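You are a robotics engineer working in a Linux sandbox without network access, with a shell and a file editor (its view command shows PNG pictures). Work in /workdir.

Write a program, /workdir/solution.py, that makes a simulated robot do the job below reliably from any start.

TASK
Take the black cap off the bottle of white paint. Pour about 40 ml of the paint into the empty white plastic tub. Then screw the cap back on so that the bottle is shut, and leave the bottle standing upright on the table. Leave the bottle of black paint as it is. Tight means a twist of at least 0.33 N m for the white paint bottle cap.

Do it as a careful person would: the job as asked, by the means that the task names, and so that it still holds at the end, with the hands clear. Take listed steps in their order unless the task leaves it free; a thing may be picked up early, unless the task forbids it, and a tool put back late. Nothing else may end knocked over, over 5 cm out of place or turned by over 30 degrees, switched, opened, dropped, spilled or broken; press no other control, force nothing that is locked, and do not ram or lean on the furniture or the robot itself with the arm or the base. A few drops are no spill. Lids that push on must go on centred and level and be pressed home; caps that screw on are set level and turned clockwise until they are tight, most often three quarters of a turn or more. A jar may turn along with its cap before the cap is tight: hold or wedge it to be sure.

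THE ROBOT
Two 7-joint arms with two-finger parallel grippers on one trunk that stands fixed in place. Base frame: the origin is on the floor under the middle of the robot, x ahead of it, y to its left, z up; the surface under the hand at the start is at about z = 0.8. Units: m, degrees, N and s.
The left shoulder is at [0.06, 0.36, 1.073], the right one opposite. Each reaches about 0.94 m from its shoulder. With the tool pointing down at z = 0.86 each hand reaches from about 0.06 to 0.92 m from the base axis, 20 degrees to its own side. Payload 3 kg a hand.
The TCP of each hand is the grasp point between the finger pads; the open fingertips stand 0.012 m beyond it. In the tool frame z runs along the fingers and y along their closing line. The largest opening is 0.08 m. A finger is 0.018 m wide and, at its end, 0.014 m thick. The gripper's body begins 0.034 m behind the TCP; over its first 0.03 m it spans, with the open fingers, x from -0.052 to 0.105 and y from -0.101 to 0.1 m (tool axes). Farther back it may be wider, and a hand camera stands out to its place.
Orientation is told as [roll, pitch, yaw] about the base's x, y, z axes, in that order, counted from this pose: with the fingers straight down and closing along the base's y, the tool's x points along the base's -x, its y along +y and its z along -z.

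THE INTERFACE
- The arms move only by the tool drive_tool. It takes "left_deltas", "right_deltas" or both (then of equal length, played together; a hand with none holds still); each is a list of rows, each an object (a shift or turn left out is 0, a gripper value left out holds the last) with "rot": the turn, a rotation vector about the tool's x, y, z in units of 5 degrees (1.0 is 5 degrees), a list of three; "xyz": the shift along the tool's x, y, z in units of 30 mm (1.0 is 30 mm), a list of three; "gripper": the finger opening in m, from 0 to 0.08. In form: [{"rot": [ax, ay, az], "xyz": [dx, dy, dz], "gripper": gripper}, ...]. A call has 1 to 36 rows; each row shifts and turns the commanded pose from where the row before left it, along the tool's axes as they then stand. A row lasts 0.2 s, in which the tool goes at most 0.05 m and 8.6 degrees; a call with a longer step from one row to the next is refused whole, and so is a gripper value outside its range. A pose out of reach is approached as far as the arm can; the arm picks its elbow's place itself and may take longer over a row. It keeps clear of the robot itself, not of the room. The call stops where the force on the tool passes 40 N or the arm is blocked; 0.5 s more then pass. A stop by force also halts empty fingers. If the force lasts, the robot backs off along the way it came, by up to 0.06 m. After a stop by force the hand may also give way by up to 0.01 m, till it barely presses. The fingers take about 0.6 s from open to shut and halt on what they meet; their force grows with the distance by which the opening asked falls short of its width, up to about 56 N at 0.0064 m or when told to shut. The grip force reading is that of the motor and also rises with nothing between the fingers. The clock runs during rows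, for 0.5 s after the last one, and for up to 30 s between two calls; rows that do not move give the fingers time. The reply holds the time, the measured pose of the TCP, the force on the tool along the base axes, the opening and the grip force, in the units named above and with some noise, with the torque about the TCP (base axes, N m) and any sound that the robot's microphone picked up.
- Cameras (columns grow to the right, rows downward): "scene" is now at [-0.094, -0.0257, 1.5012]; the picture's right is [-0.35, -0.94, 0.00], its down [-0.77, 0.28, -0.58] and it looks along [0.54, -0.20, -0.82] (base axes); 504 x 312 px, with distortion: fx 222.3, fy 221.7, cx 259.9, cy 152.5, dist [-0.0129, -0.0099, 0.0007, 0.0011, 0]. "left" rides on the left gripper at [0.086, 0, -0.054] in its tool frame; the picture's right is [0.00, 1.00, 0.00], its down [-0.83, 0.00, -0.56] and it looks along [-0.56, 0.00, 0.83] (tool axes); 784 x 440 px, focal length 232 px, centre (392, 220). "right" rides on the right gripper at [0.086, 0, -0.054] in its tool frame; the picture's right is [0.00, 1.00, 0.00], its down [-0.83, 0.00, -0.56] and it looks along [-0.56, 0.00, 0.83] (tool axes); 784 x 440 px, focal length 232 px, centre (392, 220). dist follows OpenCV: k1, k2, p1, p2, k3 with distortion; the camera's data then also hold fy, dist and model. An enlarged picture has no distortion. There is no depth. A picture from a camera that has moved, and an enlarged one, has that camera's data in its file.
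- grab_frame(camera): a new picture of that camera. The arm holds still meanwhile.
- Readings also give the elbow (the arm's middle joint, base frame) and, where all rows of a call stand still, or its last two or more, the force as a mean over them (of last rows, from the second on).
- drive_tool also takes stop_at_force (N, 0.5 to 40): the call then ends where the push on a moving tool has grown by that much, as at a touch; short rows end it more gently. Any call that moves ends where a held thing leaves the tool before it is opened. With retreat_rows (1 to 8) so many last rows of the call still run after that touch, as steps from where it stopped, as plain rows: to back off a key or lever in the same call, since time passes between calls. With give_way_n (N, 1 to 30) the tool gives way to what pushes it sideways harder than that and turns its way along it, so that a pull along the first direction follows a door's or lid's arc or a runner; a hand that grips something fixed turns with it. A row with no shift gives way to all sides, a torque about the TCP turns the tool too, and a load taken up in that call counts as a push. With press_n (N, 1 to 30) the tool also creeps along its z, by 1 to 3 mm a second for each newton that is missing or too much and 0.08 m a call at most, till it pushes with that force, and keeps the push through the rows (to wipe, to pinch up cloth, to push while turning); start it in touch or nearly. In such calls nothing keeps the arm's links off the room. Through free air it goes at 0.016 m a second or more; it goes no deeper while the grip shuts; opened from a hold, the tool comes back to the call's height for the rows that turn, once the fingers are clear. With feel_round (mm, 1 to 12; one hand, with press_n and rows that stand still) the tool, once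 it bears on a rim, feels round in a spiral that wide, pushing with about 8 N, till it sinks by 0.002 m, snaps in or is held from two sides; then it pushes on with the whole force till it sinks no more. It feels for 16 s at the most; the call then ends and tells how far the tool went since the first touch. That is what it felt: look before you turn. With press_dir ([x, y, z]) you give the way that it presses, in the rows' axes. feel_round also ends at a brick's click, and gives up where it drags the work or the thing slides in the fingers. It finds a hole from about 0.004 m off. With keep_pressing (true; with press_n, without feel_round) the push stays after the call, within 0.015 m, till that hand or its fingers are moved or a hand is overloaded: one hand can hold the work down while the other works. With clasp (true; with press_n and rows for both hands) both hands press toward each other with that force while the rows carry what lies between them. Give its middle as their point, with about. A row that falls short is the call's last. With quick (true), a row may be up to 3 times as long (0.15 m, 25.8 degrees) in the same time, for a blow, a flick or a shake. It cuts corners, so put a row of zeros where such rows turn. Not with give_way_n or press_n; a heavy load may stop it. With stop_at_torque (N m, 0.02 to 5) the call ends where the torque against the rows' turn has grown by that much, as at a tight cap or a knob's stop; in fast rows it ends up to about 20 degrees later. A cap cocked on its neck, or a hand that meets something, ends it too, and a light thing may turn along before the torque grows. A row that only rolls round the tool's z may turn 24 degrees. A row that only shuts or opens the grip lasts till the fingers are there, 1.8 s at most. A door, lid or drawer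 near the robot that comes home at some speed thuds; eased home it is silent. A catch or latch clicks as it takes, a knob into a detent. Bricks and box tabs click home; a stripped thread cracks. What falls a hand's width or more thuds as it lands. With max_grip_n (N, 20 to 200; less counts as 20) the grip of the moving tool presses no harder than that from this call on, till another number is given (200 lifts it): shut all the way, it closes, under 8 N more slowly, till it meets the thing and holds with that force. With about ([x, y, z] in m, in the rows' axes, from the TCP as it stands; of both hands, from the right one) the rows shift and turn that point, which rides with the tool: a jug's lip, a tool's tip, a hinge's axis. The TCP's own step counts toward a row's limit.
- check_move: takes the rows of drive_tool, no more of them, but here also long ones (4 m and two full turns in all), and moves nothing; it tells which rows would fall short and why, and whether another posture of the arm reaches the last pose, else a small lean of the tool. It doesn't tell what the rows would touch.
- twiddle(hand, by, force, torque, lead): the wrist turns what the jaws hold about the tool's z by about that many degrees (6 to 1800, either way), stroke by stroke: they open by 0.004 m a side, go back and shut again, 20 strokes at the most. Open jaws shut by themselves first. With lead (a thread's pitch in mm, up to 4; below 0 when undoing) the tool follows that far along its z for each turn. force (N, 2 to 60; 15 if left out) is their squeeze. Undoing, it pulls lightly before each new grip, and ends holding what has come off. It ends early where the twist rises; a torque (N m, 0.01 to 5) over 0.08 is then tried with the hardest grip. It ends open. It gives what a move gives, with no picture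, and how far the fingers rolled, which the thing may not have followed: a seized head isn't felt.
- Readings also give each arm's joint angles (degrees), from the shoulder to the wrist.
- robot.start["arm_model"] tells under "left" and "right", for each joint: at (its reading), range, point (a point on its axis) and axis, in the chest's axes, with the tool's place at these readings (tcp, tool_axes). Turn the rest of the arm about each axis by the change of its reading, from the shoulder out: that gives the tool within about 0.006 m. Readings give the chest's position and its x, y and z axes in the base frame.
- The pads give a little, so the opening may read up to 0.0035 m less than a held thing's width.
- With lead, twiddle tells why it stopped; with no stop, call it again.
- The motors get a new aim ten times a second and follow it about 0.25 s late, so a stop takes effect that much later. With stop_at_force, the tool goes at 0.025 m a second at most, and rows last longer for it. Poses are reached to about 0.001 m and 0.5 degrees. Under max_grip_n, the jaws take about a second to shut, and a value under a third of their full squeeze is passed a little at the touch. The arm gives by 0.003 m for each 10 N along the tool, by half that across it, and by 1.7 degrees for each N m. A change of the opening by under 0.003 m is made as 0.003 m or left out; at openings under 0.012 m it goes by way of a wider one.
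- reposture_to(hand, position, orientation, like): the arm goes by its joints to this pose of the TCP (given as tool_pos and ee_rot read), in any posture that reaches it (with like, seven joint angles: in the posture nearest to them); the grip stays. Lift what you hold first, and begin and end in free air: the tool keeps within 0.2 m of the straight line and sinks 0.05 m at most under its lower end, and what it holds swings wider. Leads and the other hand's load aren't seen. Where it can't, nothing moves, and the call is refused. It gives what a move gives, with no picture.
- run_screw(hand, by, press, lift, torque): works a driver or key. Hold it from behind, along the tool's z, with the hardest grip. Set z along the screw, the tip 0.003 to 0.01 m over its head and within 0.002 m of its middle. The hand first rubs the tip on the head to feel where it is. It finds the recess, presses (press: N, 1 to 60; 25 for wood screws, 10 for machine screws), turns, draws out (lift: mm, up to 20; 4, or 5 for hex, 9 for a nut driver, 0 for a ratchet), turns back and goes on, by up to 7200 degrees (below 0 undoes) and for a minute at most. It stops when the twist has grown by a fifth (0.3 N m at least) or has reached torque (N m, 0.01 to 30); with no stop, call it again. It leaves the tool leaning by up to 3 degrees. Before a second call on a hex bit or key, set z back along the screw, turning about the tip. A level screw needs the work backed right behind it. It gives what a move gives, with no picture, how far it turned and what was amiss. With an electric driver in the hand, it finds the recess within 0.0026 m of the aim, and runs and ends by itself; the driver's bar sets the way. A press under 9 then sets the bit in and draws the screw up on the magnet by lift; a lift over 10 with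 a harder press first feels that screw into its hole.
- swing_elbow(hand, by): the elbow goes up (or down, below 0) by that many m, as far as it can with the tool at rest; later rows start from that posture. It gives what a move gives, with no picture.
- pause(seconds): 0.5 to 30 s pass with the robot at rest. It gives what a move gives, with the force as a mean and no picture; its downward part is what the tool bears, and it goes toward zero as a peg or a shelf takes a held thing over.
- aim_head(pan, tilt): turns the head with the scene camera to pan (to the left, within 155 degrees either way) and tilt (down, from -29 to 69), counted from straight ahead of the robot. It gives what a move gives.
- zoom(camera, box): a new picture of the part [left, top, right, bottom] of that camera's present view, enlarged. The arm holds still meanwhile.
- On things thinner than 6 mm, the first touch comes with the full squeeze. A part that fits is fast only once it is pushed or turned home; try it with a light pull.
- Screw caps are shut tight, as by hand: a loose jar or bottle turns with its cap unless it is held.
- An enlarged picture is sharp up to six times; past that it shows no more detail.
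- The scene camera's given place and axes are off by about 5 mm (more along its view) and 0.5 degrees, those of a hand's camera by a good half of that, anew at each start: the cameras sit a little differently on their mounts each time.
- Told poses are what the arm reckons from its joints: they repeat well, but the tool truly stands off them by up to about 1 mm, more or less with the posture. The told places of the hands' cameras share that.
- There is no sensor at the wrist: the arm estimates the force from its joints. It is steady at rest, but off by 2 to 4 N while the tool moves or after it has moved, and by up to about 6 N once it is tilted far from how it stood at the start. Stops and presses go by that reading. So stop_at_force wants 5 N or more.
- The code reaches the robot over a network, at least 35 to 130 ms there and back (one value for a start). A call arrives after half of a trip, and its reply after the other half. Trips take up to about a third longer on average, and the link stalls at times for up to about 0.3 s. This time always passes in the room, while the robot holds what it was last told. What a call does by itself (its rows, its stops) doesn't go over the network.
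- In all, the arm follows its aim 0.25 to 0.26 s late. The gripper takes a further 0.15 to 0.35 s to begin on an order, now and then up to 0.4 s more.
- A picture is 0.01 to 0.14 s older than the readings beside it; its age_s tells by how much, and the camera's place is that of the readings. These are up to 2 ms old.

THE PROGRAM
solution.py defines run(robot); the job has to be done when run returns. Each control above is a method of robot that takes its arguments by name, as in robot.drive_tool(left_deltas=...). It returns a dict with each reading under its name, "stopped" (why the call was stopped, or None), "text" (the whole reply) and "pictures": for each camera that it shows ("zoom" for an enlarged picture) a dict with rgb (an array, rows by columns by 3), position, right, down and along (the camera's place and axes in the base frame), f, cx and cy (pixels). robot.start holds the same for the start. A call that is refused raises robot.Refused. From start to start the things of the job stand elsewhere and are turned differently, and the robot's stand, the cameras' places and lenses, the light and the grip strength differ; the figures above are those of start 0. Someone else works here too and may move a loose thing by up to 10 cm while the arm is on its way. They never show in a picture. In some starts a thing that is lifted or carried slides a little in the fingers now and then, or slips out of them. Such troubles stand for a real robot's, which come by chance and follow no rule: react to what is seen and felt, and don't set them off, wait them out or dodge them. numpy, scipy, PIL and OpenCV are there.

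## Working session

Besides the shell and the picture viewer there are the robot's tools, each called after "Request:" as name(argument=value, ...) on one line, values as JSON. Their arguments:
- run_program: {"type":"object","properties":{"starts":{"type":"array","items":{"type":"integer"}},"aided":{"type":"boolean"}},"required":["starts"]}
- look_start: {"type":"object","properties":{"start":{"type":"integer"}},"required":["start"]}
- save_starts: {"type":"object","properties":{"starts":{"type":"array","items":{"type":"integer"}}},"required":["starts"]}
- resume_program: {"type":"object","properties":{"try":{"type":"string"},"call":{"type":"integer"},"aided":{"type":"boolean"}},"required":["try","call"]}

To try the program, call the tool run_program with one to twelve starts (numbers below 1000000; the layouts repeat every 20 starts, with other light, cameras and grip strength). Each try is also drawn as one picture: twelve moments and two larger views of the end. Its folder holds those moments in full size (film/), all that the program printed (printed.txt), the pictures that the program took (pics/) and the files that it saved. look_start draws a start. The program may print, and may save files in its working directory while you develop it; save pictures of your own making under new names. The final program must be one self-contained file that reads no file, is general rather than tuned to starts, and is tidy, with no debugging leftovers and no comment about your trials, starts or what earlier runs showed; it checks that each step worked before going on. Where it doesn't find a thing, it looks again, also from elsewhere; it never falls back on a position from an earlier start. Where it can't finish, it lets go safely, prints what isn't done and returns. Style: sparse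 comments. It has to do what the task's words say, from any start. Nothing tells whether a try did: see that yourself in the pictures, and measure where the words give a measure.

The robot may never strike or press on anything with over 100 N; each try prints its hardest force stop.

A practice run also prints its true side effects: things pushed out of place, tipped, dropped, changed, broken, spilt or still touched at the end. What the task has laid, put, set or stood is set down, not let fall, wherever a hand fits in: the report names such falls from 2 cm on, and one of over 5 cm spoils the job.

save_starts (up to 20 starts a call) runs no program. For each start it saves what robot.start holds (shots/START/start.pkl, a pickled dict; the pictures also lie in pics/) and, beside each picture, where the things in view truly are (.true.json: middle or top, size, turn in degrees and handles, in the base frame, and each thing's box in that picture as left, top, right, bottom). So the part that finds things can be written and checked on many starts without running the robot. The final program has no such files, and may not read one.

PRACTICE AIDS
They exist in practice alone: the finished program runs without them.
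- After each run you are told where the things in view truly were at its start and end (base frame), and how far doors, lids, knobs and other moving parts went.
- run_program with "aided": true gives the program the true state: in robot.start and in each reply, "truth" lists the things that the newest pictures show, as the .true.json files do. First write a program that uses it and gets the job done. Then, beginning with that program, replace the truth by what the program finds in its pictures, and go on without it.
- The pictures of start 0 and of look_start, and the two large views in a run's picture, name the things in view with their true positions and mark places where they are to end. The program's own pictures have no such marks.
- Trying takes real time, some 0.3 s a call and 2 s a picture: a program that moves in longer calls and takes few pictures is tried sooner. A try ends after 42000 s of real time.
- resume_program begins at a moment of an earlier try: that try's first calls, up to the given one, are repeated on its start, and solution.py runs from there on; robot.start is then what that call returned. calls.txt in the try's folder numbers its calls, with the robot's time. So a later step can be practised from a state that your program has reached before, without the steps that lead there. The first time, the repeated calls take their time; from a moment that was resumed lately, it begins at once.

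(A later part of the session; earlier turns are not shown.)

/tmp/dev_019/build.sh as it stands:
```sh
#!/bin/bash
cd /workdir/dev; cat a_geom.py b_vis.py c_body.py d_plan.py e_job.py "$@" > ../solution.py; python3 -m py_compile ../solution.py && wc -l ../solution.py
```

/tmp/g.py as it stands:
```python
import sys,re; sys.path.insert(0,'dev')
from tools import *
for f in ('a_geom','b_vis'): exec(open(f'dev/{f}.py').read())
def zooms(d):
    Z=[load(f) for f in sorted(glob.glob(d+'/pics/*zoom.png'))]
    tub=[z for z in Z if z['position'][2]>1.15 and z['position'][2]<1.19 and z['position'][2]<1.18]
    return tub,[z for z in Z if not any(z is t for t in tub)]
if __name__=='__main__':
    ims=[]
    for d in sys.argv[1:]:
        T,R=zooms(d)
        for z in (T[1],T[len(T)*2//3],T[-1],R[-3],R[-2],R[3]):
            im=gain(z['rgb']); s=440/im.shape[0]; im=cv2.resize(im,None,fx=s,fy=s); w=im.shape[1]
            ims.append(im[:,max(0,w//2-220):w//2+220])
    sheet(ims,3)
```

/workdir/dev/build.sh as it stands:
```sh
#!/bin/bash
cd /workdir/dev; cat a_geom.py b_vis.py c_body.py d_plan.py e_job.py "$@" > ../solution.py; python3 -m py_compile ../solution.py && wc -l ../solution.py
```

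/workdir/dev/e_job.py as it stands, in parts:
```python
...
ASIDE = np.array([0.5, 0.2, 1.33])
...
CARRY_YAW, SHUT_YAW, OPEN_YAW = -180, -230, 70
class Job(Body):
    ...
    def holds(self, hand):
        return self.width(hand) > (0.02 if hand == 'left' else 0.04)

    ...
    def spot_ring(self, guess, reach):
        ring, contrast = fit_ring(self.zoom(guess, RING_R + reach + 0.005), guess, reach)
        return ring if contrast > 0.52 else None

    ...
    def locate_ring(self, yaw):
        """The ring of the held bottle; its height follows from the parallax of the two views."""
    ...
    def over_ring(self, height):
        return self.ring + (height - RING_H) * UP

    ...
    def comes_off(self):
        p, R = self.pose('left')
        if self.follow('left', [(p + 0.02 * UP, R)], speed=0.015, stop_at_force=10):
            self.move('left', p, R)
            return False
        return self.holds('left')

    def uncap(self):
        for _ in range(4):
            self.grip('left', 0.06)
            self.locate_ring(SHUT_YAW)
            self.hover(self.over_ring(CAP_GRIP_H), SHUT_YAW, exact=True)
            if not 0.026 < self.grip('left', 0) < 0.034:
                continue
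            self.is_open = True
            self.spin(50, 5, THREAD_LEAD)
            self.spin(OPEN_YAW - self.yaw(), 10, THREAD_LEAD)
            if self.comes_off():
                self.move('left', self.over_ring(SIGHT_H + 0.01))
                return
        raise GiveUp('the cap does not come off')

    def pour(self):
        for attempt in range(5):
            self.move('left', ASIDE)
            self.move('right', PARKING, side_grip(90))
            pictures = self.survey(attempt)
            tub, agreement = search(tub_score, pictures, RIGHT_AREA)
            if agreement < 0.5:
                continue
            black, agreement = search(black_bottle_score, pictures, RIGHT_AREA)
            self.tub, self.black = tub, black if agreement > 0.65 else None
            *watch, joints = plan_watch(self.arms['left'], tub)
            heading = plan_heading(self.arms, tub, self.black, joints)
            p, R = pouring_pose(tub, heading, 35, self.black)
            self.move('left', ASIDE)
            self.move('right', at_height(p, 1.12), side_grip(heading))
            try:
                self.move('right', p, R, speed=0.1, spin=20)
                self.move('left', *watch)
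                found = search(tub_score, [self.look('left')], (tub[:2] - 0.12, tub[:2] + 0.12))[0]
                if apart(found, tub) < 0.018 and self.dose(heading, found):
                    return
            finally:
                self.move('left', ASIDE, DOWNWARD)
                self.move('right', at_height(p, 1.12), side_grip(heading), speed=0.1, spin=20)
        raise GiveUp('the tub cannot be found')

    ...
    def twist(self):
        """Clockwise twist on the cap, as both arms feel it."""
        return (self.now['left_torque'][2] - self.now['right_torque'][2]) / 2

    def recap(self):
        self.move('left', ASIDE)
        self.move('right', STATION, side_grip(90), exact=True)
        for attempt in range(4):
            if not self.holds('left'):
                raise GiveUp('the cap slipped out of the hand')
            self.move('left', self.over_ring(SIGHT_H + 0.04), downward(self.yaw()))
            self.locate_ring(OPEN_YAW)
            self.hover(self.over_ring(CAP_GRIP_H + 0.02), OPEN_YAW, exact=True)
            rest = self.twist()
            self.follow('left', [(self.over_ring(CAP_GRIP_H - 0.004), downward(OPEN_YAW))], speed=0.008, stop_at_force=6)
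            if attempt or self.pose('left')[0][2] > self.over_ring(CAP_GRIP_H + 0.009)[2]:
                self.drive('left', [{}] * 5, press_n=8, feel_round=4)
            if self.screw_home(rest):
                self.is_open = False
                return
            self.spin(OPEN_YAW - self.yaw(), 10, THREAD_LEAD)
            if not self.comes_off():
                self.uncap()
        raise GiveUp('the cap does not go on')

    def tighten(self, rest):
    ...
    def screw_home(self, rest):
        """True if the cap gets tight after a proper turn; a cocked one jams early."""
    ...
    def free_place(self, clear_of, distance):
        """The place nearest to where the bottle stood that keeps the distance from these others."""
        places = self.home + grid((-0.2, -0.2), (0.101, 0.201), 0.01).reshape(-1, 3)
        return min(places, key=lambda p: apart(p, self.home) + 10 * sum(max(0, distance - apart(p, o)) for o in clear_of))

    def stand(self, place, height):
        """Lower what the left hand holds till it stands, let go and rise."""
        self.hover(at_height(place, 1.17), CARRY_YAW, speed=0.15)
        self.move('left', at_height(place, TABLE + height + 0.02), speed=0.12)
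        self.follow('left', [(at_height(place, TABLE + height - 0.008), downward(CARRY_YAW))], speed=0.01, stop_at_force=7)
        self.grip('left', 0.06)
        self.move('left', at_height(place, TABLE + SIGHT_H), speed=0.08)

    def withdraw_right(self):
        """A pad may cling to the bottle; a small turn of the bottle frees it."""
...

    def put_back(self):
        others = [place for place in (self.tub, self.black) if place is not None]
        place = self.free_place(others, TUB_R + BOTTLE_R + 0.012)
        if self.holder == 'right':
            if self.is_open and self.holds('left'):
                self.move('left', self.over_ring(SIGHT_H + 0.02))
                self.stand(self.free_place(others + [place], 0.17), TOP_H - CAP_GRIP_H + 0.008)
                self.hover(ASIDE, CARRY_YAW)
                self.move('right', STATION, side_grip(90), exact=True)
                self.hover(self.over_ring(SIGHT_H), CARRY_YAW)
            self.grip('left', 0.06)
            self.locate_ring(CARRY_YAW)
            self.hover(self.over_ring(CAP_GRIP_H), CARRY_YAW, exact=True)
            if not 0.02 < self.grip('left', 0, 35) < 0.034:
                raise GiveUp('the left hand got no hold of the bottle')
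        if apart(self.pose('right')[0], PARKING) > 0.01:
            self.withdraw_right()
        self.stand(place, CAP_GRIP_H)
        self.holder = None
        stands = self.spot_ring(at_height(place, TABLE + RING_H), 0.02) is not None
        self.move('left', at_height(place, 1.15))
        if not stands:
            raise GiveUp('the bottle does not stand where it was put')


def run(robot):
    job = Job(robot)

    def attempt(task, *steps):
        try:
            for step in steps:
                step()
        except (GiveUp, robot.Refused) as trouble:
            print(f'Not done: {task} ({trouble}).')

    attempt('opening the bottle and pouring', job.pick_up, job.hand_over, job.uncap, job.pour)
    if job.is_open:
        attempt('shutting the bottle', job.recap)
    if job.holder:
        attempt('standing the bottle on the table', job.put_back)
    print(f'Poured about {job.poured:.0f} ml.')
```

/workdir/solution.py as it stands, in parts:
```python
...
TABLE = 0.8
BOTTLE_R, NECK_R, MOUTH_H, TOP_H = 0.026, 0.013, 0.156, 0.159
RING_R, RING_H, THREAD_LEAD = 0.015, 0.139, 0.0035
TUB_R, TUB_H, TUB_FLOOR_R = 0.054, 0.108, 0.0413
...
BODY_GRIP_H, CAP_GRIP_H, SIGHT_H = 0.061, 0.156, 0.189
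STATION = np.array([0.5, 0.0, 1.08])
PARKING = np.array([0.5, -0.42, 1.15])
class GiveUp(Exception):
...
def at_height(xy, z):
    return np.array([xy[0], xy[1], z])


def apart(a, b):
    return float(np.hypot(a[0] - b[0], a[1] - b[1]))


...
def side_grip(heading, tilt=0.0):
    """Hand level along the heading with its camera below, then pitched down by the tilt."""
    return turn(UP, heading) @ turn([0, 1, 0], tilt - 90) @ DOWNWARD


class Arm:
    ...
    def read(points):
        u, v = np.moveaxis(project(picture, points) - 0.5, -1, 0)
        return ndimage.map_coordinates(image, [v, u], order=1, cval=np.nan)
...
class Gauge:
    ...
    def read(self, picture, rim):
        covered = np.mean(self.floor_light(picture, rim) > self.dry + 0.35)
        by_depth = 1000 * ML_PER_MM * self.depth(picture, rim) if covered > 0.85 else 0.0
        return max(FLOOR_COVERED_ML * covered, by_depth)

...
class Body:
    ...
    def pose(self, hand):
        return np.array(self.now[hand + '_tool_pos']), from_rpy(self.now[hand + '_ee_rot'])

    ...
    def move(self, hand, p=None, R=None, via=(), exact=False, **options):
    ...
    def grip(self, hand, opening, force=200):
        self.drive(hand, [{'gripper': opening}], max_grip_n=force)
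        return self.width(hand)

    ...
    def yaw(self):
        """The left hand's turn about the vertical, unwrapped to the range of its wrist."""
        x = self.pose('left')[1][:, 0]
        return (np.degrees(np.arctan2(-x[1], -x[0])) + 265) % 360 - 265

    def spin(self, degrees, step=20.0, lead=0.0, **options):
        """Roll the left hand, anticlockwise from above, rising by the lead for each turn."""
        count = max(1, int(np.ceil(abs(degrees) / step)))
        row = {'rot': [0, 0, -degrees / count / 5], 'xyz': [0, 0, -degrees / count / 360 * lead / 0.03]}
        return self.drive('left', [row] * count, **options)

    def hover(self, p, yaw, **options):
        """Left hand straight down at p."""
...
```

```bash
cd /workdir; python3 - <<'E'
s=open('dev/e_job.py').read()
old=s[s.index("    def uncap(self):"):s.index("    def pour(self):")]
new='''    def uncap(self):
        rest = self.twist()
        for _ in range(4):
            self.grip('left', 0.06)
            self.locate_ring(SHUT_YAW)
            self.hover(self.over_ring(CAP_GRIP_H), SHUT_YAW, exact=True)
            if not 0.026 < self.grip('left', 0) < 0.034:
                continue
            self.spin(50, 5, THREAD_LEAD)
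            self.spin(OPEN_YAW - self.yaw(), 10, THREAD_LEAD)
            if self.comes_off():
                self.is_open = True
                return self.move('left', self.over_ring(SIGHT_H + 0.01))
        if self.holds('left'):
            self.screw_home(rest)
        raise GiveUp('the cap does not come off')

'''
s=s.replace(old,new)
s=s.replace('''            if not self.comes_off():
                self.uncap()
        raise GiveUp('the cap does not go on')''','''            if not self.comes_off():
                self.is_open = False
                self.uncap()
        raise GiveUp('the cap does not go on')''')
old=s[s.index("    def put_back(self):"):s.index("def run(robot):")]
new='''    def put_back(self):
        others = [place for place in (self.tub, self.black) if place is not None]
        place = self.free_place(others, TUB_R + BOTTLE_R + 0.012)
        if self.holder == 'right':
            if self.is_open:
                self.lay_cap_down(self.free_place(others + [place], 0.17))
            self.grip('left', 0.06)
            self.locate_ring(CARRY_YAW)
            self.hover(self.over_ring(CAP_GRIP_H), CARRY_YAW, exact=True)
            if not 0.02 < self.grip('left', 0, 35) < 0.034:
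                raise GiveUp('the left hand got no hold of the bottle')
        if apart(self.pose('right')[0], PARKING) > 0.01:
            self.withdraw_right()
        self.stand(place, CAP_GRIP_H)
        self.holder = None
        stands = self.spot_ring(at_height(place, TABLE + RING_H), 0.025) is not None
        self.move('left', at_height(place, 1.15))
        if not stands:
            raise GiveUp('the bottle does not stand where it was put')

    def lay_cap_down(self, place):
        """Frees the left hand when the cap cannot be put back on."""
        self.move('left', at_height(self.pose('left')[0], 1.25))
        if self.holds('left'):
            self.move('right', PARKING, side_grip(90))
            self.stand(place, TOP_H - CAP_GRIP_H + 0.008)
        self.hover(ASIDE, CARRY_YAW)
        self.move('right', STATION, side_grip(90), exact=True)
        self.hover(self.over_ring(SIGHT_H + 0.04), CARRY_YAW)


'''
s=s.replace(old,new)
s=s.replace('''    if job.holder:
        attempt('standing the bottle on the table', job.put_back)
''','''    for _ in range(2):
        if job.holder:
            attempt('standing the bottle on the table', job.put_back)
''')
open('dev/e_job.py','w').write(s)
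E
dev/build.sh; python3 -m pyflakes solution.py 2>&1 | head; awk 'length>120' solution.py; tail -22 solution.py
```

```text
795 ../solution.py
python3.13: No module named pyflakes
            self.follow('left', [(self.over_ring(CAP_GRIP_H - 0.004), downward(OPEN_YAW))], speed=0.008, stop_at_force=6)
        return min(places, key=lambda p: apart(p, self.home) + 10 * sum(max(0, distance - apart(p, o)) for o in clear_of))
        self.follow('left', [(at_height(place, TABLE + height - 0.008), downward(CARRY_YAW))], speed=0.01, stop_at_force=7)
        self.hover(ASIDE, CARRY_YAW)
        self.move('right', STATION, side_grip(90), exact=True)
        self.hover(self.over_ring(SIGHT_H + 0.04), CARRY_YAW)


def run(robot):
    job = Job(robot)

    def attempt(task, *steps):
        try:
            for step in steps:
                step()
        except (GiveUp, robot.Refused) as trouble:
            print(f'Not done: {task} ({trouble}).')

    attempt('opening the bottle and pouring', job.pick_up, job.hand_over, job.uncap, job.pour)
    if job.is_open:
        attempt('shutting the bottle', job.recap)
    for _ in range(2):
        if job.holder:
            attempt('standing the bottle on the table', job.put_back)
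    print(f'Poured about {job.poured:.0f} ml.')
```

Request:
run_program(starts=[204,206,207,208,210,212,213,214,215,216,217,218])

```text
start 204: the program ran to its end; ended at 313 s after 227 calls; force stops 0; side effects: none; picture: runs/029_start204/film.png
truly, at the start (base frame, m): white paint bottle middle [0.563, -0.017, 0.878], turned -154.0 degrees; used mixing tub middle [0.517, -0.166, 0.854], turned -34.0 degrees; black paint bottle middle [0.501, -0.502, 0.878], turned -57.0 degrees; black paint bottle cap middle [0.501, -0.502, 0.951], turned -58.0 degrees; white paint bottle cap middle [0.563, -0.017, 0.951], turned -154.0 degrees; empty paper cup middle [0.74, 0.35, 0.839], turned -90.0 degrees; empty paper cup middle [0.755, 0.45, 0.839], turned -20.0 degrees
truly, at the end (base frame, m): white paint bottle middle [0.562, -0.015, 0.878], turned -164.0 degrees; used mixing tub middle [0.517, -0.166, 0.854], turned -34.0 degrees; black paint bottle middle [0.501, -0.502, 0.878], turned -57.0 degrees; white paint bottle cap middle [0.562, -0.015, 0.951], turned -134.0 degrees; black paint bottle cap middle [0.501, -0.502, 0.951], turned -58.0 degrees; foam brush middle [0.775, 0.074, 0.809], turned -130.0 degrees; upturned paper cup middle [0.872, 0.014, 0.839], turned 87.0 degrees
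Poured about 42 ml.

start 206: the program ran to its end; ended at 336 s after 243 calls; force stops 0; side effects: none; picture: runs/029_start206/film.png
truly, at the start (base frame, m): white paint bottle middle [0.673, 0.252, 0.878], turned 10.0 degrees; used mixing tub middle [0.557, -0.089, 0.854], turned -28.0 degrees; black paint bottle middle [0.512, -0.294, 0.878], turned 93.0 degrees; white paint bottle cap middle [0.673, 0.252, 0.951], turned 10.0 degrees; black paint bottle cap middle [0.512, -0.294, 0.951], turned 93.0 degrees
truly, at the end (base frame, m): white paint bottle middle [0.67, 0.26, 0.878], turned 14.0 degrees; used mixing tub middle [0.557, -0.089, 0.854], turned -28.0 degrees; black paint bottle middle [0.512, -0.294, 0.878], turned 93.0 degrees; white paint bottle cap middle [0.67, 0.26, 0.951], turned 30.0 degrees; black paint bottle cap middle [0.512, -0.294, 0.951], turned 93.0 degrees; empty paper cup middle [0.74, 0.35, 0.839], turned -90.0 degrees; empty paper cup middle [0.755, 0.45, 0.839], turned -20.0 degrees; foam brush head middle [0.835, 0.144, 0.811]; empty paper cup middle [0.865, 0.41, 0.839], turned 50.0 degrees; foam brush middle [0.775, 0.074, 0.809], turned -130.0 degrees; upturned paper cup middle [0.872, 0.014, 0.839], turned 87.0 degrees
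The bottle slipped out of the hand.
Poured about 40 ml.

start 207: the program ran to its end; ended at 303 s after 223 calls; force stops 0; side effects: none; picture: runs/029_start207/film.png
truly, at the start (base frame, m): white paint bottle middle [0.602, 0.28, 0.878], turned 139.0 degrees; used mixing tub middle [0.689, -0.152, 0.854], turned -87.0 degrees; black paint bottle middle [0.69, -0.313, 0.878], turned -115.0 degrees; white paint bottle cap middle [0.602, 0.28, 0.951], turned 139.0 degrees; black paint bottle cap middle [0.69, -0.313, 0.951], turned -115.0 degrees
truly, at the end (base frame, m): white paint bottle middle [0.603, 0.28, 0.878], turned 136.0 degrees; used mixing tub middle [0.689, -0.152, 0.854], turned -87.0 degrees; black paint bottle middle [0.69, -0.313, 0.878], turned -115.0 degrees; white paint bottle cap middle [0.603, 0.28, 0.951], turned 165.0 degrees; black paint bottle cap middle [0.69, -0.313, 0.951], turned -115.0 degrees; empty paper cup middle [0.74, 0.35, 0.839], turned -90.0 degrees; empty paper cup middle [0.755, 0.45, 0.839], turned -20.0 degrees; empty paper cup middle [0.865, 0.41, 0.839], turned 50.0 degrees; foam brush head middle [0.835, 0.144, 0.811]; foam brush middle [0.775, 0.074, 0.809], turned -130.0 degrees
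Poured about 41 ml.

start 208: the program ran to its end; ended at 282 s after 204 calls; force stops 0; side effects: none; picture: runs/029_start208/film.png
truly, at the start (base frame, m): white paint bottle middle [0.368, -0.131, 0.878], turned 156.0 degrees; used mixing tub middle [0.541, -0.163, 0.854], turned 112.0 degrees; black paint bottle middle [0.511, -0.489, 0.878], turned -37.0 degrees; white paint bottle cap middle [0.368, -0.131, 0.951], turned 156.0 degrees; black paint bottle cap middle [0.511, -0.489, 0.951], turned -37.0 degrees; foam brush middle [0.675, 0.024, 0.809], turned -130.0 degrees; upturned paper cup middle [0.772, -0.036, 0.839], turned 87.0 degrees; foam brush head middle [0.735, 0.094, 0.811]
truly, at the end (base frame, m): white paint bottle middle [0.367, -0.116, 0.878], turned 154.0 degrees; used mixing tub middle [0.541, -0.163, 0.854], turned 112.0 degrees; black paint bottle middle [0.511, -0.489, 0.878], turned -37.0 degrees; white paint bottle cap middle [0.367, -0.116, 0.951], turned -176.0 degrees; black paint bottle cap middle [0.511, -0.489, 0.951], turned -37.0 degrees
Poured about 38 ml.

start 210: the program ran to its end; ended at 294 s after 214 calls; force stops 0; side effects: none; picture: runs/029_start210/film.png
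truly, at the start (base frame, m): white paint bottle middle [0.603, 0.169, 0.878], turned -17.0 degrees; used mixing tub middle [0.49, -0.114, 0.854], turned 101.0 degrees; black paint bottle middle [0.576, -0.228, 0.878], turned -100.0 degrees; black paint bottle cap middle [0.576, -0.228, 0.951], turned -100.0 degrees; white paint bottle cap middle [0.603, 0.169, 0.951], turned -17.0 degrees; empty paper cup middle [0.69, 0.35, 0.839], turned -90.0 degrees
truly, at the end (base frame, m): white paint bottle middle [0.601, 0.166, 0.878], turned -17.0 degrees; used mixing tub middle [0.49, -0.114, 0.854], turned 101.0 degrees; black paint bottle middle [0.576, -0.228, 0.878], turned -100.0 degrees; white paint bottle cap middle [0.601, 0.166, 0.951], turned 11.0 degrees; black paint bottle cap middle [0.576, -0.228, 0.951], turned -100.0 degrees; empty paper cup middle [0.69, 0.35, 0.839], turned -90.0 degrees; foam brush middle [0.725, 0.074, 0.809], turned -130.0 degrees; foam brush head middle [0.785, 0.144, 0.811]; upturned paper cup middle [0.822, 0.014, 0.839], turned 87.0 degrees; empty paper cup middle [0.705, 0.45, 0.839], turned -20.0 degrees
Poured about 38 ml.

start 212: the program ran to its end; ended at 284 s after 203 calls; force stops 0; side effects: none; picture: runs/029_start212/film.png
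truly, at the start (base frame, m): white paint bottle middle [0.463, 0.068, 0.878], turned -141.0 degrees; used mixing tub middle [0.502, -0.057, 0.854], turned 97.0 degrees; black paint bottle middle [0.632, -0.417, 0.878], turned -90.0 degrees; white paint bottle cap middle [0.463, 0.068, 0.951], turned -141.0 degrees; black paint bottle cap middle [0.632, -0.417, 0.951], turned -90.0 degrees
truly, at the end (base frame, m): white paint bottle middle [0.464, 0.068, 0.878], turned -141.0 degrees; used mixing tub middle [0.502, -0.057, 0.854], turned 97.0 degrees; black paint bottle middle [0.632, -0.417, 0.878], turned -90.0 degrees; white paint bottle cap middle [0.464, 0.068, 0.951], turned -113.0 degrees; black paint bottle cap middle [0.632, -0.417, 0.951], turned -90.0 degrees; foam brush middle [0.725, 0.074, 0.809], turned -130.0 degrees
Poured about 38 ml.

start 213: the program ran to its end; ended at 281 s after 202 calls; force stops 0; side effects: none; picture: runs/029_start213/film.png
truly, at the start (base frame, m): white paint bottle middle [0.531, -0.051, 0.878], turned -23.0 degrees; used mixing tub middle [0.553, -0.241, 0.854], turned 167.0 degrees; black paint bottle middle [0.56, -0.36, 0.878], turned -14.0 degrees; black paint bottle cap middle [0.56, -0.36, 0.951], turned -14.0 degrees; white paint bottle cap middle [0.531, -0.051, 0.951], turned -23.0 degrees; foam brush middle [0.725, 0.074, 0.809], turned -130.0 degrees; upturned paper cup middle [0.822, 0.014, 0.839], turned 87.0 degrees
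truly, at the end (base frame, m): white paint bottle middle [0.53, -0.051, 0.878], turned -24.0 degrees; used mixing tub middle [0.553, -0.241, 0.854], turned 167.0 degrees; black paint bottle middle [0.56, -0.36, 0.878], turned -14.0 degrees; white paint bottle cap middle [0.53, -0.051, 0.951], turned 5.0 degrees; black paint bottle cap middle [0.56, -0.36, 0.951], turned -14.0 degrees; foam brush middle [0.725, 0.074, 0.809], turned -130.0 degrees; upturned paper cup middle [0.822, 0.014, 0.839], turned 87.0 degrees
Poured about 44 ml.

start 214: the program ran to its end; ended at 272 s after 199 calls; force stops 0; side effects: none; picture: runs/029_start214/film.png
truly, at the start (base frame, m): white paint bottle middle [0.472, 0.169, 0.878], turned -26.0 degrees; used mixing tub middle [0.765, -0.326, 0.854], turned 132.0 degrees; black paint bottle middle [0.639, -0.46, 0.878], turned -17.0 degrees; white paint bottle cap middle [0.472, 0.169, 0.951], turned -26.0 degrees; black paint bottle cap middle [0.639, -0.46, 0.951], turned -17.0 degrees
truly, at the end (base frame, m): white paint bottle middle [0.472, 0.168, 0.878], turned -27.0 degrees; used mixing tub middle [0.765, -0.326, 0.854], turned 132.0 degrees; black paint bottle middle [0.639, -0.46, 0.878], turned -17.0 degrees; white paint bottle cap middle [0.472, 0.168, 0.951], turned 4.0 degrees; black paint bottle cap middle [0.639, -0.46, 0.951], turned -17.0 degrees
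Poured about 43 ml.

start 215: the program ran to its end; ended at 416 s after 287 calls; force stops 0; side effects: none; picture: runs/029_start215/film.png
truly, at the start (base frame, m): white paint bottle middle [0.635, 0.183, 0.878], turned 89.0 degrees; used mixing tub middle [0.614, -0.163, 0.854], turned 12.0 degrees; black paint bottle middle [0.619, -0.339, 0.878], turned -81.0 degrees; white paint bottle cap middle [0.635, 0.183, 0.951], turned 89.0 degrees; black paint bottle cap middle [0.619, -0.339, 0.951], turned -81.0 degrees; empty paper cup middle [0.69, 0.4, 0.839], turned -90.0 degrees
truly, at the end (base frame, m): white paint bottle middle [0.634, 0.189, 0.878], turned 76.0 degrees; used mixing tub middle [0.614, -0.163, 0.854], turned 12.0 degrees; black paint bottle middle [0.619, -0.339, 0.878], turned -81.0 degrees; white paint bottle cap middle [0.634, 0.189, 0.951], turned 107.0 degrees; black paint bottle cap middle [0.619, -0.339, 0.951], turned -81.0 degrees; foam brush middle [0.725, 0.124, 0.809], turned -130.0 degrees; foam brush head middle [0.785, 0.194, 0.811]; upturned paper cup middle [0.822, 0.064, 0.839], turned 87.0 degrees; empty paper cup middle [0.69, 0.4, 0.839], turned -90.0 degrees; empty paper cup middle [0.705, 0.5, 0.839], turned -20.0 degrees
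The bottle slipped out of the hand.
The bottle slipped out of the hand.
The bottle slipped out of the hand.
Poured about 44 ml.

start 216: the program ran to its end; ended at 293 s after 217 calls; force stops 0; side effects: none; picture: runs/029_start216/film.png
truly, at the start (base frame, m): white paint bottle middle [0.593, 0.227, 0.878], turned -69.0 degrees; used mixing tub middle [0.587, -0.27, 0.854], turned -148.0 degrees; black paint bottle middle [0.661, -0.466, 0.878], turned -165.0 degrees; white paint bottle cap middle [0.593, 0.227, 0.951], turned -69.0 degrees; empty paper cup middle [0.74, 0.35, 0.839], turned -90.0 degrees
truly, at the end (base frame, m): white paint bottle middle [0.592, 0.229, 0.878], turned -76.0 degrees; used mixing tub middle [0.587, -0.27, 0.854], turned -148.0 degrees; black paint bottle middle [0.661, -0.466, 0.878], turned -165.0 degrees; white paint bottle cap middle [0.592, 0.229, 0.951], turned -42.0 degrees; black paint bottle cap middle [0.661, -0.466, 0.951], turned -165.0 degrees; empty paper cup middle [0.74, 0.35, 0.839], turned -90.0 degrees; foam brush middle [0.775, 0.074, 0.809], turned -130.0 degrees; empty paper cup middle [0.755, 0.45, 0.839], turned -20.0 degrees; foam brush head middle [0.835, 0.144, 0.811]
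Poured about 39 ml.

start 217: the program ran to its end; ended at 278 s after 214 calls; force stops 0; side effects: none; picture: runs/029_start217/film.png
truly, at the start (base frame, m): white paint bottle middle [0.367, 0.039, 0.878], turned 78.0 degrees; used mixing tub middle [0.506, -0.158, 0.854], turned -90.0 degrees; black paint bottle middle [0.424, -0.474, 0.878], turned 120.0 degrees; empty paper cup middle [0.64, 0.35, 0.839], turned -90.0 degrees; black paint bottle cap middle [0.424, -0.474, 0.951], turned 120.0 degrees; white paint bottle cap middle [0.367, 0.039, 0.951], turned 78.0 degrees; empty paper cup middle [0.655, 0.45, 0.839], turned -20.0 degrees; empty paper cup middle [0.765, 0.41, 0.839], turned 50.0 degrees; foam brush head middle [0.735, 0.144, 0.811]; foam brush middle [0.675, 0.074, 0.809], turned -130.0 degrees
truly, at the end (base frame, m): white paint bottle middle [0.367, 0.044, 0.878], turned 76.0 degrees; used mixing tub middle [0.506, -0.158, 0.854], turned -90.0 degrees; black paint bottle middle [0.424, -0.474, 0.878], turned 120.0 degrees; white paint bottle cap middle [0.367, 0.044, 0.951], turned 106.0 degrees; black paint bottle cap middle [0.424, -0.474, 0.951], turned 120.0 degrees; upturned paper cup middle [0.79, -0.537, 0.839], turned 89.0 degrees
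Poured about 43 ml.

start 218: the program ran to its end; ended at 283 s after 207 calls; force stops 0; side effects: none; picture: runs/029_start218/film.png
truly, at the start (base frame, m): white paint bottle middle [0.361, 0.144, 0.878], turned -177.0 degrees; used mixing tub middle [0.56, -0.228, 0.854], turned -95.0 degrees; black paint bottle middle [0.367, -0.377, 0.878], turned 81.0 degrees; white paint bottle cap middle [0.361, 0.144, 0.951], turned -177.0 degrees; black paint bottle cap middle [0.367, -0.377, 0.951], turned 81.0 degrees
truly, at the end (base frame, m): white paint bottle middle [0.362, 0.145, 0.878], turned -172.0 degrees; used mixing tub middle [0.56, -0.228, 0.854], turned -95.0 degrees; black paint bottle middle [0.367, -0.377, 0.878], turned 81.0 degrees; white paint bottle cap middle [0.362, 0.145, 0.951], turned -149.0 degrees; black paint bottle cap middle [0.367, -0.377, 0.951], turned 81.0 degrees; upturned paper cup middle [0.79, -0.487, 0.839], turned 89.0 degrees
Poured about 41 ml.
```

```bash
cd /workdir; ls; wc -l solution.py; cmp solution.py runs/029_start204/solution.py && echo same; ls runs | tail -15; cat /tmp/h2.py
```

```text
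__pycache__
dev
pics
runs
shots
solution.py
start0
795 solution.py
same
026_start123
027_start123
028_start115
029_start204
029_start206
029_start207
029_start208
029_start210
029_start212
029_start213
029_start214
029_start215
029_start216
029_start217
029_start218
import sys; sys.path.insert(0,'/tmp')
from g import *
ims=[]
for d in sys.argv[1:]:
    T,R=zooms(d)
    for z in (T[1],T[-1]):
        im=gain(z['rgb']); ims.append(im)
    print(d,len(T),T[1]['rgb'].shape, T[1]['f'])
sheet(ims,2)
```

```bash
cd /workdir; cat solution.py | sed -n 1,400p
```

```text
"""Uncap the white paint, pour about 40 ml into the tub, cap it and stand it on the table."""
import warnings

import cv2
import numpy as np
from scipy import ndimage, optimize, signal
from scipy.spatial.transform import Rotation

UP = np.array([0.0, 0.0, 1.0])
DOWNWARD = np.diag([-1.0, 1.0, -1.0])
CAMERA_IN_TOOL = np.array([0.086, 0.0, -0.054])

TABLE = 0.8
BOTTLE_R, NECK_R, MOUTH_H, TOP_H = 0.026, 0.013, 0.156, 0.159
RING_R, RING_H, THREAD_LEAD = 0.015, 0.139, 0.0035
TUB_R, TUB_H, TUB_FLOOR_R = 0.054, 0.108, 0.0413
ML_PER_MM, FLOOR_COVERED_ML = 5.45, 27.0
SHADE_WIDTH, SHADE_DARKNESS = 0.0039, 0.45
TARGET_ML = 40.0
GRID_STEP = 0.004

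BODY_GRIP_H, CAP_GRIP_H, SIGHT_H = 0.061, 0.156, 0.189
STATION = np.array([0.5, 0.0, 1.08])
PARKING = np.array([0.5, -0.42, 1.15])


class GiveUp(Exception):
    pass


# Geometry

def unit(v):
    v = np.asarray(v, float)
    return v / np.linalg.norm(v, axis=-1, keepdims=True)


def turn(axis, degrees):
    return Rotation.from_rotvec(unit(axis) * np.radians(degrees)).as_matrix()


def rotvec(R):
    return Rotation.from_matrix(R).as_rotvec()


def bearing(degrees):
    a = np.radians(degrees)
    return np.stack([np.cos(a), np.sin(a), np.zeros_like(a)], -1)


def at_height(xy, z):
    return np.array([xy[0], xy[1], z])


def apart(a, b):
    return float(np.hypot(a[0] - b[0], a[1] - b[1]))


def from_rpy(rpy):
    return Rotation.from_euler('xyz', rpy, degrees=True).as_matrix() @ DOWNWARD


def to_rpy(R):
    with warnings.catch_warnings():
        warnings.simplefilter('ignore')
        return Rotation.from_matrix(R @ DOWNWARD.T).as_euler('xyz', degrees=True).tolist()


def downward(yaw):
    return turn(UP, yaw) @ DOWNWARD


def side_grip(heading, tilt=0.0):
    """Hand level along the heading with its camera below, then pitched down by the tilt."""
    return turn(UP, heading) @ turn([0, 1, 0], tilt - 90) @ DOWNWARD


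class Arm:
    def __init__(self, start, hand):
        model = start['arm_model'][hand]
        axes, origin = np.array(start['chest axes'], float).T, np.array(start['chest position'])
        self.at = np.array(model['at'])
        self.low, self.high = np.array(model['range'], float).T
        self.points = np.array(model['point']) @ axes.T + origin
        self.axes = unit(np.array(model['axis']) @ axes.T)
        self.tcp = axes @ model['tcp'] + origin
        self.R = Rotation.from_matrix(axes @ np.array(model['tool_axes']).T).as_matrix()

    def forward(self, q):
        turns = Rotation.from_rotvec(self.axes * np.radians(q - self.at)[:, None]).as_matrix()
        R, t, points, axes = np.eye(3), np.zeros(3), [], []
        for point, axis, T in zip(self.points, self.axes, turns):
            points.append(R @ point + t)
            axes.append(R @ axis)
            t, R = t + R @ (point - T @ point), R @ T
        return R @ self.tcp + t, R @ self.R, np.array(points), np.array(axes)

    def solve(self, p, R, q, margin=6.0):
        """Joint angles near q and well inside their ranges, or None."""
        q, span = np.array(q, float), self.high - self.low
        for k in range(40):
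            here, turned, points, axes = self.forward(q)
            error = np.r_[p - here, 0.3 * rotvec(R @ turned.T)]
            if k >= 15 and np.linalg.norm(error) < 5e-4:
                return q
            J = np.r_[np.cross(axes, here - points).T, 0.3 * axes.T]
            inverse = J.T @ np.linalg.inv(J @ J.T + 1e-4 * np.eye(6))
            step = np.degrees(inverse @ error)
            if k < 15:
                off_middle = (2 * q - self.low - self.high) / span
                step -= (np.eye(7) - inverse @ J) @ (4000 * off_middle ** 3 / span)
            step *= min(1.0, 15 / (np.abs(step).max() + 1e-9))
            q = np.clip(q + step, self.low + margin, self.high - margin)
        return None

    def spheres(self, q):
        """Rough hull of forearm, wrist and hand: centres and radii."""
        p, R, joints, _ = self.forward(q)
        hand = np.array([[0, 0, -0.01, 0.03], [0.086, 0, -0.062, 0.03], [-0.035, 0, -0.06, 0.025],
                         [0, -0.07, -0.07, 0.04], [0, 0, -0.07, 0.04], [0, 0.07, -0.07, 0.04],
                         [0, 0, -0.15, 0.06], [0, 0, -0.23, 0.06]])
        forearm = np.linspace(joints[5], joints[3], 6)
        return np.r_[p + hand[:, :3] @ R.T, forearm], np.r_[hand[:, 3], np.full(6, 0.075)]


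def gap_between(a, b):
    return float((np.linalg.norm(a[0][:, None] - b[0], axis=-1) - a[1][:, None] - b[1]).min())


# Pictures

def project(picture, points):
    d = np.asarray(points, float) - picture['position']
    depth = np.maximum(d @ picture['along'], 1e-3)
    return np.stack([picture['cx'] + picture['f'] * (d @ picture['right']) / depth,
                     picture['cy'] + picture['f'] * (d @ picture['down']) / depth], -1)


def reader(picture, blur, haze=0.04):
    """Function that gives the log brightness at points of the room, NaN outside the picture."""
    image = cv2.GaussianBlur(picture['rgb'].astype(np.float32).mean(2), (0, 0), blur)
    image = np.log(image + haze * np.percentile(image, 90) + 1)

    def read(points):
        u, v = np.moveaxis(project(picture, points) - 0.5, -1, 0)
        return ndimage.map_coordinates(image, [v, u], order=1, cval=np.nan)
    return read


def grid(low, high, step):
    x, y = np.meshgrid(np.arange(low[0], high[0], step), np.arange(low[1], high[1], step), indexing='ij')
    return np.stack([x, y, np.zeros_like(x)], -1)


def facing(picture, point):
    d = picture['position'] - point
    return np.degrees(np.arctan2(d[..., 1], d[..., 0]))


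def bottle_probe(picture, places):
    read, front = reader(picture, 0.6), facing(picture, places)
    return lambda h, r, angles: np.array([read(places + (TABLE + h) * UP + r * bearing(front + a)) for a in angles])


def white_bottle_score(picture, places):
    """A black cap on a light body. Only the cap's side counts, as its top may shine."""
    probe = bottle_probe(picture, places)
    cap = probe(0.15, 0.0135, (-45, 0, 45)).max(0)
    shoulder = np.sort(probe(0.116, 0.023, (-60, -30, 0, 30, 60)), axis=0)[1]
    body = np.mean([probe(h, 0.025, (-45, 0, 45)) for h in (0.04, 0.07, 0.1)], axis=(0, 1))
    flanks = probe(0.138, 0.0215, (-85, 85)).min(0)
    return np.tanh(np.min([shoulder, body, flanks], axis=0) - cap)


def black_bottle_score(picture, places):
    """A light cap on a dark shoulder, free on its sides."""
    probe = bottle_probe(picture, places)
    cap = probe(0.159, 0.0105, range(0, 360, 60)).min(0)
    shoulder = probe(0.115, 0.023, (-65, -30, 0, 30, 65)).max(0)
    around = np.mean([probe(h, 0.034, (-90, 90)) for h in (0.08, 0.12)], axis=0).min(0)
    return np.tanh(np.minimum(cap, around) - shoulder)


def tub_score(picture, places):
    """How well edges at the rim's height follow all parts of a circle of the tub's size."""
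    step, pad = GRID_STEP / 2, 32
    fine = places[0, 0] + step * grid([-pad, -pad], 2 * np.array(places.shape[:2]) + pad, 1)
    dx, dy = np.gradient(reader(picture, 0.7)(fine + (TABLE + TUB_H) * UP))
    edges = np.nan_to_num(dx + 1j * dy)
    edges = edges ** 2 / (np.abs(edges) ** 2 + 0.02 ** 2)
    offsets = step * grid([-pad, -pad], [pad + 1, pad + 1], 1) @ [1, 1j, 0]
    ring, angle = np.exp(-0.5 * ((np.abs(offsets) - TUB_R) / 0.002) ** 2), np.angle(offsets)
    arcs = [ring * (np.floor(angle * 6 / np.pi) % 12 == k) for k in range(12)]
    votes = [signal.fftconvolve(edges, arc / arc.sum() * np.exp(-2j * angle), 'valid').real[::2, ::2] for arc in arcs]
    return 1.4 * np.sort(votes, axis=0)[1:8].mean(0)


def search(score, pictures, area, ruled_out=()):
    """The place in the area that the pictures, less one of several, agree on best, and its score."""
    places = grid(*area, GRID_STEP)
    votes = [ndimage.maximum_filter(np.nan_to_num(score(picture, places)).clip(0, 1), 3) for picture in pictures]
    agreed = np.sqrt(np.sort(votes, axis=0)[-max(1, len(votes) - 1):]).mean(0) ** 2
    for place in ruled_out:
        agreed[np.linalg.norm(places[..., :2] - place[:2], axis=-1) < 0.015] = 0
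    best = np.unravel_index(ndimage.gaussian_filter(agreed, 1).argmax(), agreed.shape)
    return places[best], float(agreed[best])


def fit_circle(picture, guess, radii, angles, reach, contrast):
    """Middle of the level circle whose outside differs most from its inside, and that contrast."""
    middle, spokes, radii = np.array(guess, float), bearing(angles), np.resize(radii, (len(angles), 1))
    pixel = np.linalg.norm(middle - picture['position']) / picture['f']
    for step in (reach / 12, reach / 48, reach / 192):
        gap = max(step, 2.5 * pixel)
        read = reader(picture, 0.5 * gap / pixel)
        tries = middle + step * grid([-12, -12], [13, 13], 1).reshape(-1, 1, 3)
        scores = contrast(np.nan_to_num(read(tries + (radii + gap) * spokes) - read(tries + (radii - gap) * spokes)))
        middle = tries[scores.mean(1).argmax(), 0]
    return middle, float(scores.mean(1).max())


def fit_ring(picture, guess, reach):
    """The black ring under the cap, by its edge on the white shoulder."""
    angles = facing(picture, guess) + np.arange(-70, 71, 4)
    return fit_circle(picture, guess, RING_R, angles, reach, np.tanh)


def fit_rim(picture, tub, reach):
    radii = TUB_R + np.array([-0.001, 0, 0.001])
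    return fit_circle(picture, at_height(tub, TABLE + TUB_H), radii, np.arange(0, 360, 1.5), reach,
                      lambda change: np.tanh(8 * np.abs(change)))


class Gauge:
    """Reads the paint in the tub against pictures of the empty tub from the same side.

    Till the floor is covered, the size of the puddle counts. From then on it is how far
    the shade that the wall lays on the paint has risen over the floor's edge.
    """
    heights = np.arange(-0.018, 0.04, 0.0001)
    angles = np.arange(-80, 80, 0.7)

    def __init__(self, pictures, rim):
        self.dry = np.mean([self.floor_light(picture, rim) for picture in pictures], axis=0)
        wall = np.mean([self.unrolled(picture, rim, 0.0, 0.0) for picture in pictures], axis=0)
        edge = ndimage.gaussian_filter(wall, 3, order=(1, 0))
        a, rows = np.radians(self.angles), np.flatnonzero((self.heights > -0.001) & (self.heights < 0.011))
        bends = [np.round(c * (1 - np.cos(a)) + s * np.sin(a)).astype(int)
                 for c in range(-30, 70, 4) for s in range(-50, 51, 2)]
        fits = np.array([np.take_along_axis(edge, rows[:, None] + bend, 0).mean(1) for bend in bends])
        bend, row = np.unravel_index(fits.argmax(), fits.shape)
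        self.floor_h = self.heights[rows[row] + bends[bend]]

    def unrolled(self, picture, rim, base, inset):
        """Brightness by height and angle, on the far wall or that much inside it."""
        h = (base + self.heights[:, None])[..., None]
        radii = TUB_FLOOR_R + (TUB_R - TUB_FLOOR_R) * h / TUB_H - inset
        spokes = bearing(facing(picture, rim) + 180 + self.angles)
        return np.nan_to_num(reader(picture, 0.5, 0.0)(at_height(rim, TABLE) + h * UP + radii * spokes))

    def floor_light(self, picture, rim):
        floor = grid((-0.012, -0.04), (0.04, 0.04), 0.001).reshape(-1, 3)
        floor = floor[(np.linalg.norm(floor, axis=1) < 0.037) & (np.linalg.norm(floor - [0.037, 0, 0], axis=1) < 0.049)]
        floor = at_height(rim, TABLE + 0.0075) + floor @ turn(UP, facing(picture, rim) + 180).T
        return reader(picture, 1.5)(floor) - self.unrolled(picture, rim, 0.0, 0.0)[-100:].mean()

    def depth(self, picture, rim):
        """Direct light weakens the shade, so the stretch of wall where it starts soonest counts."""
        light = ndimage.uniform_filter(self.unrolled(picture, rim, self.floor_h, SHADE_WIDTH), (15, 80))[:, 40:-40]
        inner = self.heights < -0.004
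        shaded = light < np.median(light[inner][-80:], axis=0) - SHADE_DARKNESS
        return min(self.heights[shaded.any(1) & ~inner], default=0.0)

    def read(self, picture, rim):
        covered = np.mean(self.floor_light(picture, rim) > self.dry + 0.35)
        by_depth = 1000 * ML_PER_MM * self.depth(picture, rim) if covered > 0.85 else 0.0
        return max(FLOOR_COVERED_ML * covered, by_depth)

# Moving and looking

class Body:
    def __init__(self, robot):
        self.robot = robot
        self.now = dict(robot.start)
        self.arms = {hand: Arm(robot.start, hand) for hand in ('left', 'right')}

    def do(self, control, **arguments):
        reply = getattr(self.robot, control)(**arguments)
        self.now.update(reply)
        return reply

    def pose(self, hand):
        return np.array(self.now[hand + '_tool_pos']), from_rpy(self.now[hand + '_ee_rot'])

    def joints(self, hand):
        return np.array(self.now[hand + '_joint angles'])

    def width(self, hand):
        return self.now[hand + '_gripper_width']

    def drive(self, hand, rows, **options):
        for first in range(0, len(rows), 36):
            if self.do('drive_tool', **{hand + '_deltas': rows[first:first + 36]}, **options)['stopped']:
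                break
        return self.now['stopped']

    def follow(self, hand, poses, speed=0.2, spin=35.0, **options):
        """Drive through the poses, easing in and out; speed in m/s, spin in degrees/s."""
        knots = [self.pose(hand)] + list(poses)
        twists = [rotvec(a[1].T @ b[1]) for a, b in zip(knots, knots[1:])]
        lasts = [max(np.linalg.norm(b[0] - a[0]) / speed, np.degrees(np.linalg.norm(w)) / spin, 1e-6)
                 for a, b, w in zip(knots, knots[1:], twists)]
        ends = np.cumsum(lasts)
        count = int(np.ceil(ends[-1] / 0.2))
        shares = np.ones(count) if count < 2 else np.r_[0.3, 0.7, np.ones(count - 2), 0.7, 0.3]
        rows, (p, R) = [], knots[0]
        for t in np.cumsum(shares) / shares.sum() * ends[-1]:
            k = min(int(np.searchsorted(ends, t)), len(lasts) - 1)
            part = 1 - (ends[k] - t) / lasts[k]
            next_p = knots[k][0] + part * (knots[k + 1][0] - knots[k][0])
            next_R = knots[k][1] @ Rotation.from_rotvec(part * twists[k]).as_matrix()
            rows.append({'xyz': (R.T @ (next_p - p) / 0.03).tolist(),
                         'rot': (np.degrees(rotvec(R.T @ next_R)) / 5).tolist()})
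            p, R = next_p, next_R
        return self.drive(hand, rows, **options)

    def off_by(self, hand, p, R):
        here, turned = self.pose(hand)
        return np.linalg.norm(here - p), np.degrees(np.linalg.norm(rotvec(turned.T @ R)))

    def move(self, hand, p=None, R=None, via=(), exact=False, **options):
        here, turned = self.pose(hand)
        p, R = here if p is None else np.asarray(p, float), turned if R is None else R
        via = [(np.asarray(point, float), R) for point in via]
        limit = (0.0006, 0.3) if exact else (0.004, 2.0)
        for _ in range(3):
            stopped = self.follow(hand, via + [(p, R)], **options)
            shift, twist = self.off_by(hand, p, R)
            if stopped or (shift < limit[0] and twist < limit[1]):
                break
            via = []
        if shift > 0.006 or twist > 3:
            raise GiveUp(f'the {hand} hand did not get where it should ({stopped})')

    def reposture(self, hand, p, R, like):
        q = self.arms[hand].solve(p, R, like)
        try:
            self.do('reposture_to', hand=hand, position=np.asarray(p).tolist(), orientation=to_rpy(R),
                    like=np.asarray(like if q is None else q, float).tolist())
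        except self.robot.Refused:
            pass
        shift, twist = self.off_by(hand, p, R)
        if shift > 0.004 or twist > 2:
            self.move(hand, p, R)

    def grip(self, hand, opening, force=200):
        self.drive(hand, [{'gripper': opening}], max_grip_n=force)
        return self.width(hand)

    def look(self, camera):
        return self.do('grab_frame', camera=camera)['pictures'][camera]

    def zoom(self, point, radius):
        """Enlarged picture from the left hand of a sphere around the point."""
        lens = self.robot.start['pictures']['left']
        height, width = lens['rgb'].shape[:2]
        p, R = self.pose('left')
        carried = R @ from_rpy(self.robot.start['left_ee_rot']).T
        view = dict(lens, position=p + R @ CAMERA_IN_TOOL, **{k: carried @ lens[k] for k in ('right', 'down', 'along')})
        ray = unit(point - view['position'])
        around = np.array([view['right'], -view['right'], view['down'], -view['down']])
        pixels = project(view, point + radius * unit(around - np.outer(around @ ray, ray)))
        middle, half = (pixels.min(0) + pixels.max(0)) / 2, np.maximum(np.ptp(pixels, axis=0) / 2, height / 12)
        low = np.clip(middle - half, 0, [width - 30, height - 30])
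        high = np.clip(middle + half, low + 30, [width, height])
        return self.do('zoom', camera='left', box=[int(v) for v in np.r_[low, high]])['pictures']['zoom']

    def yaw(self):
        """The left hand's turn about the vertical, unwrapped to the range of its wrist."""
        x = self.pose('left')[1][:, 0]
        return (np.degrees(np.arctan2(-x[1], -x[0])) + 265) % 360 - 265

    def spin(self, degrees, step=20.0, lead=0.0, **options):
        """Roll the left hand, anticlockwise from above, rising by the lead for each turn."""
        count = max(1, int(np.ceil(abs(degrees) / step)))
        row = {'rot': [0, 0, -degrees / count / 5], 'xyz': [0, 0, -degrees / count / 360 * lead / 0.03]}
        return self.drive('left', [row] * count, **options)

    def hover(self, p, yaw, **options):
        """Left hand straight down at p."""
        if abs(yaw - self.yaw()) > 100:
            if self.off_by('left', self.pose('left')[0], downward(self.yaw()))[1] > 3:
                self.move('left', R=downward(self.yaw()))
            self.spin(yaw - self.yaw())
        self.move('left', p, downward(yaw), **options)


# Planning the pour

RIGHT_SIDEWAYS = [16, 3, 6, 136, 107, 76, -141]
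```

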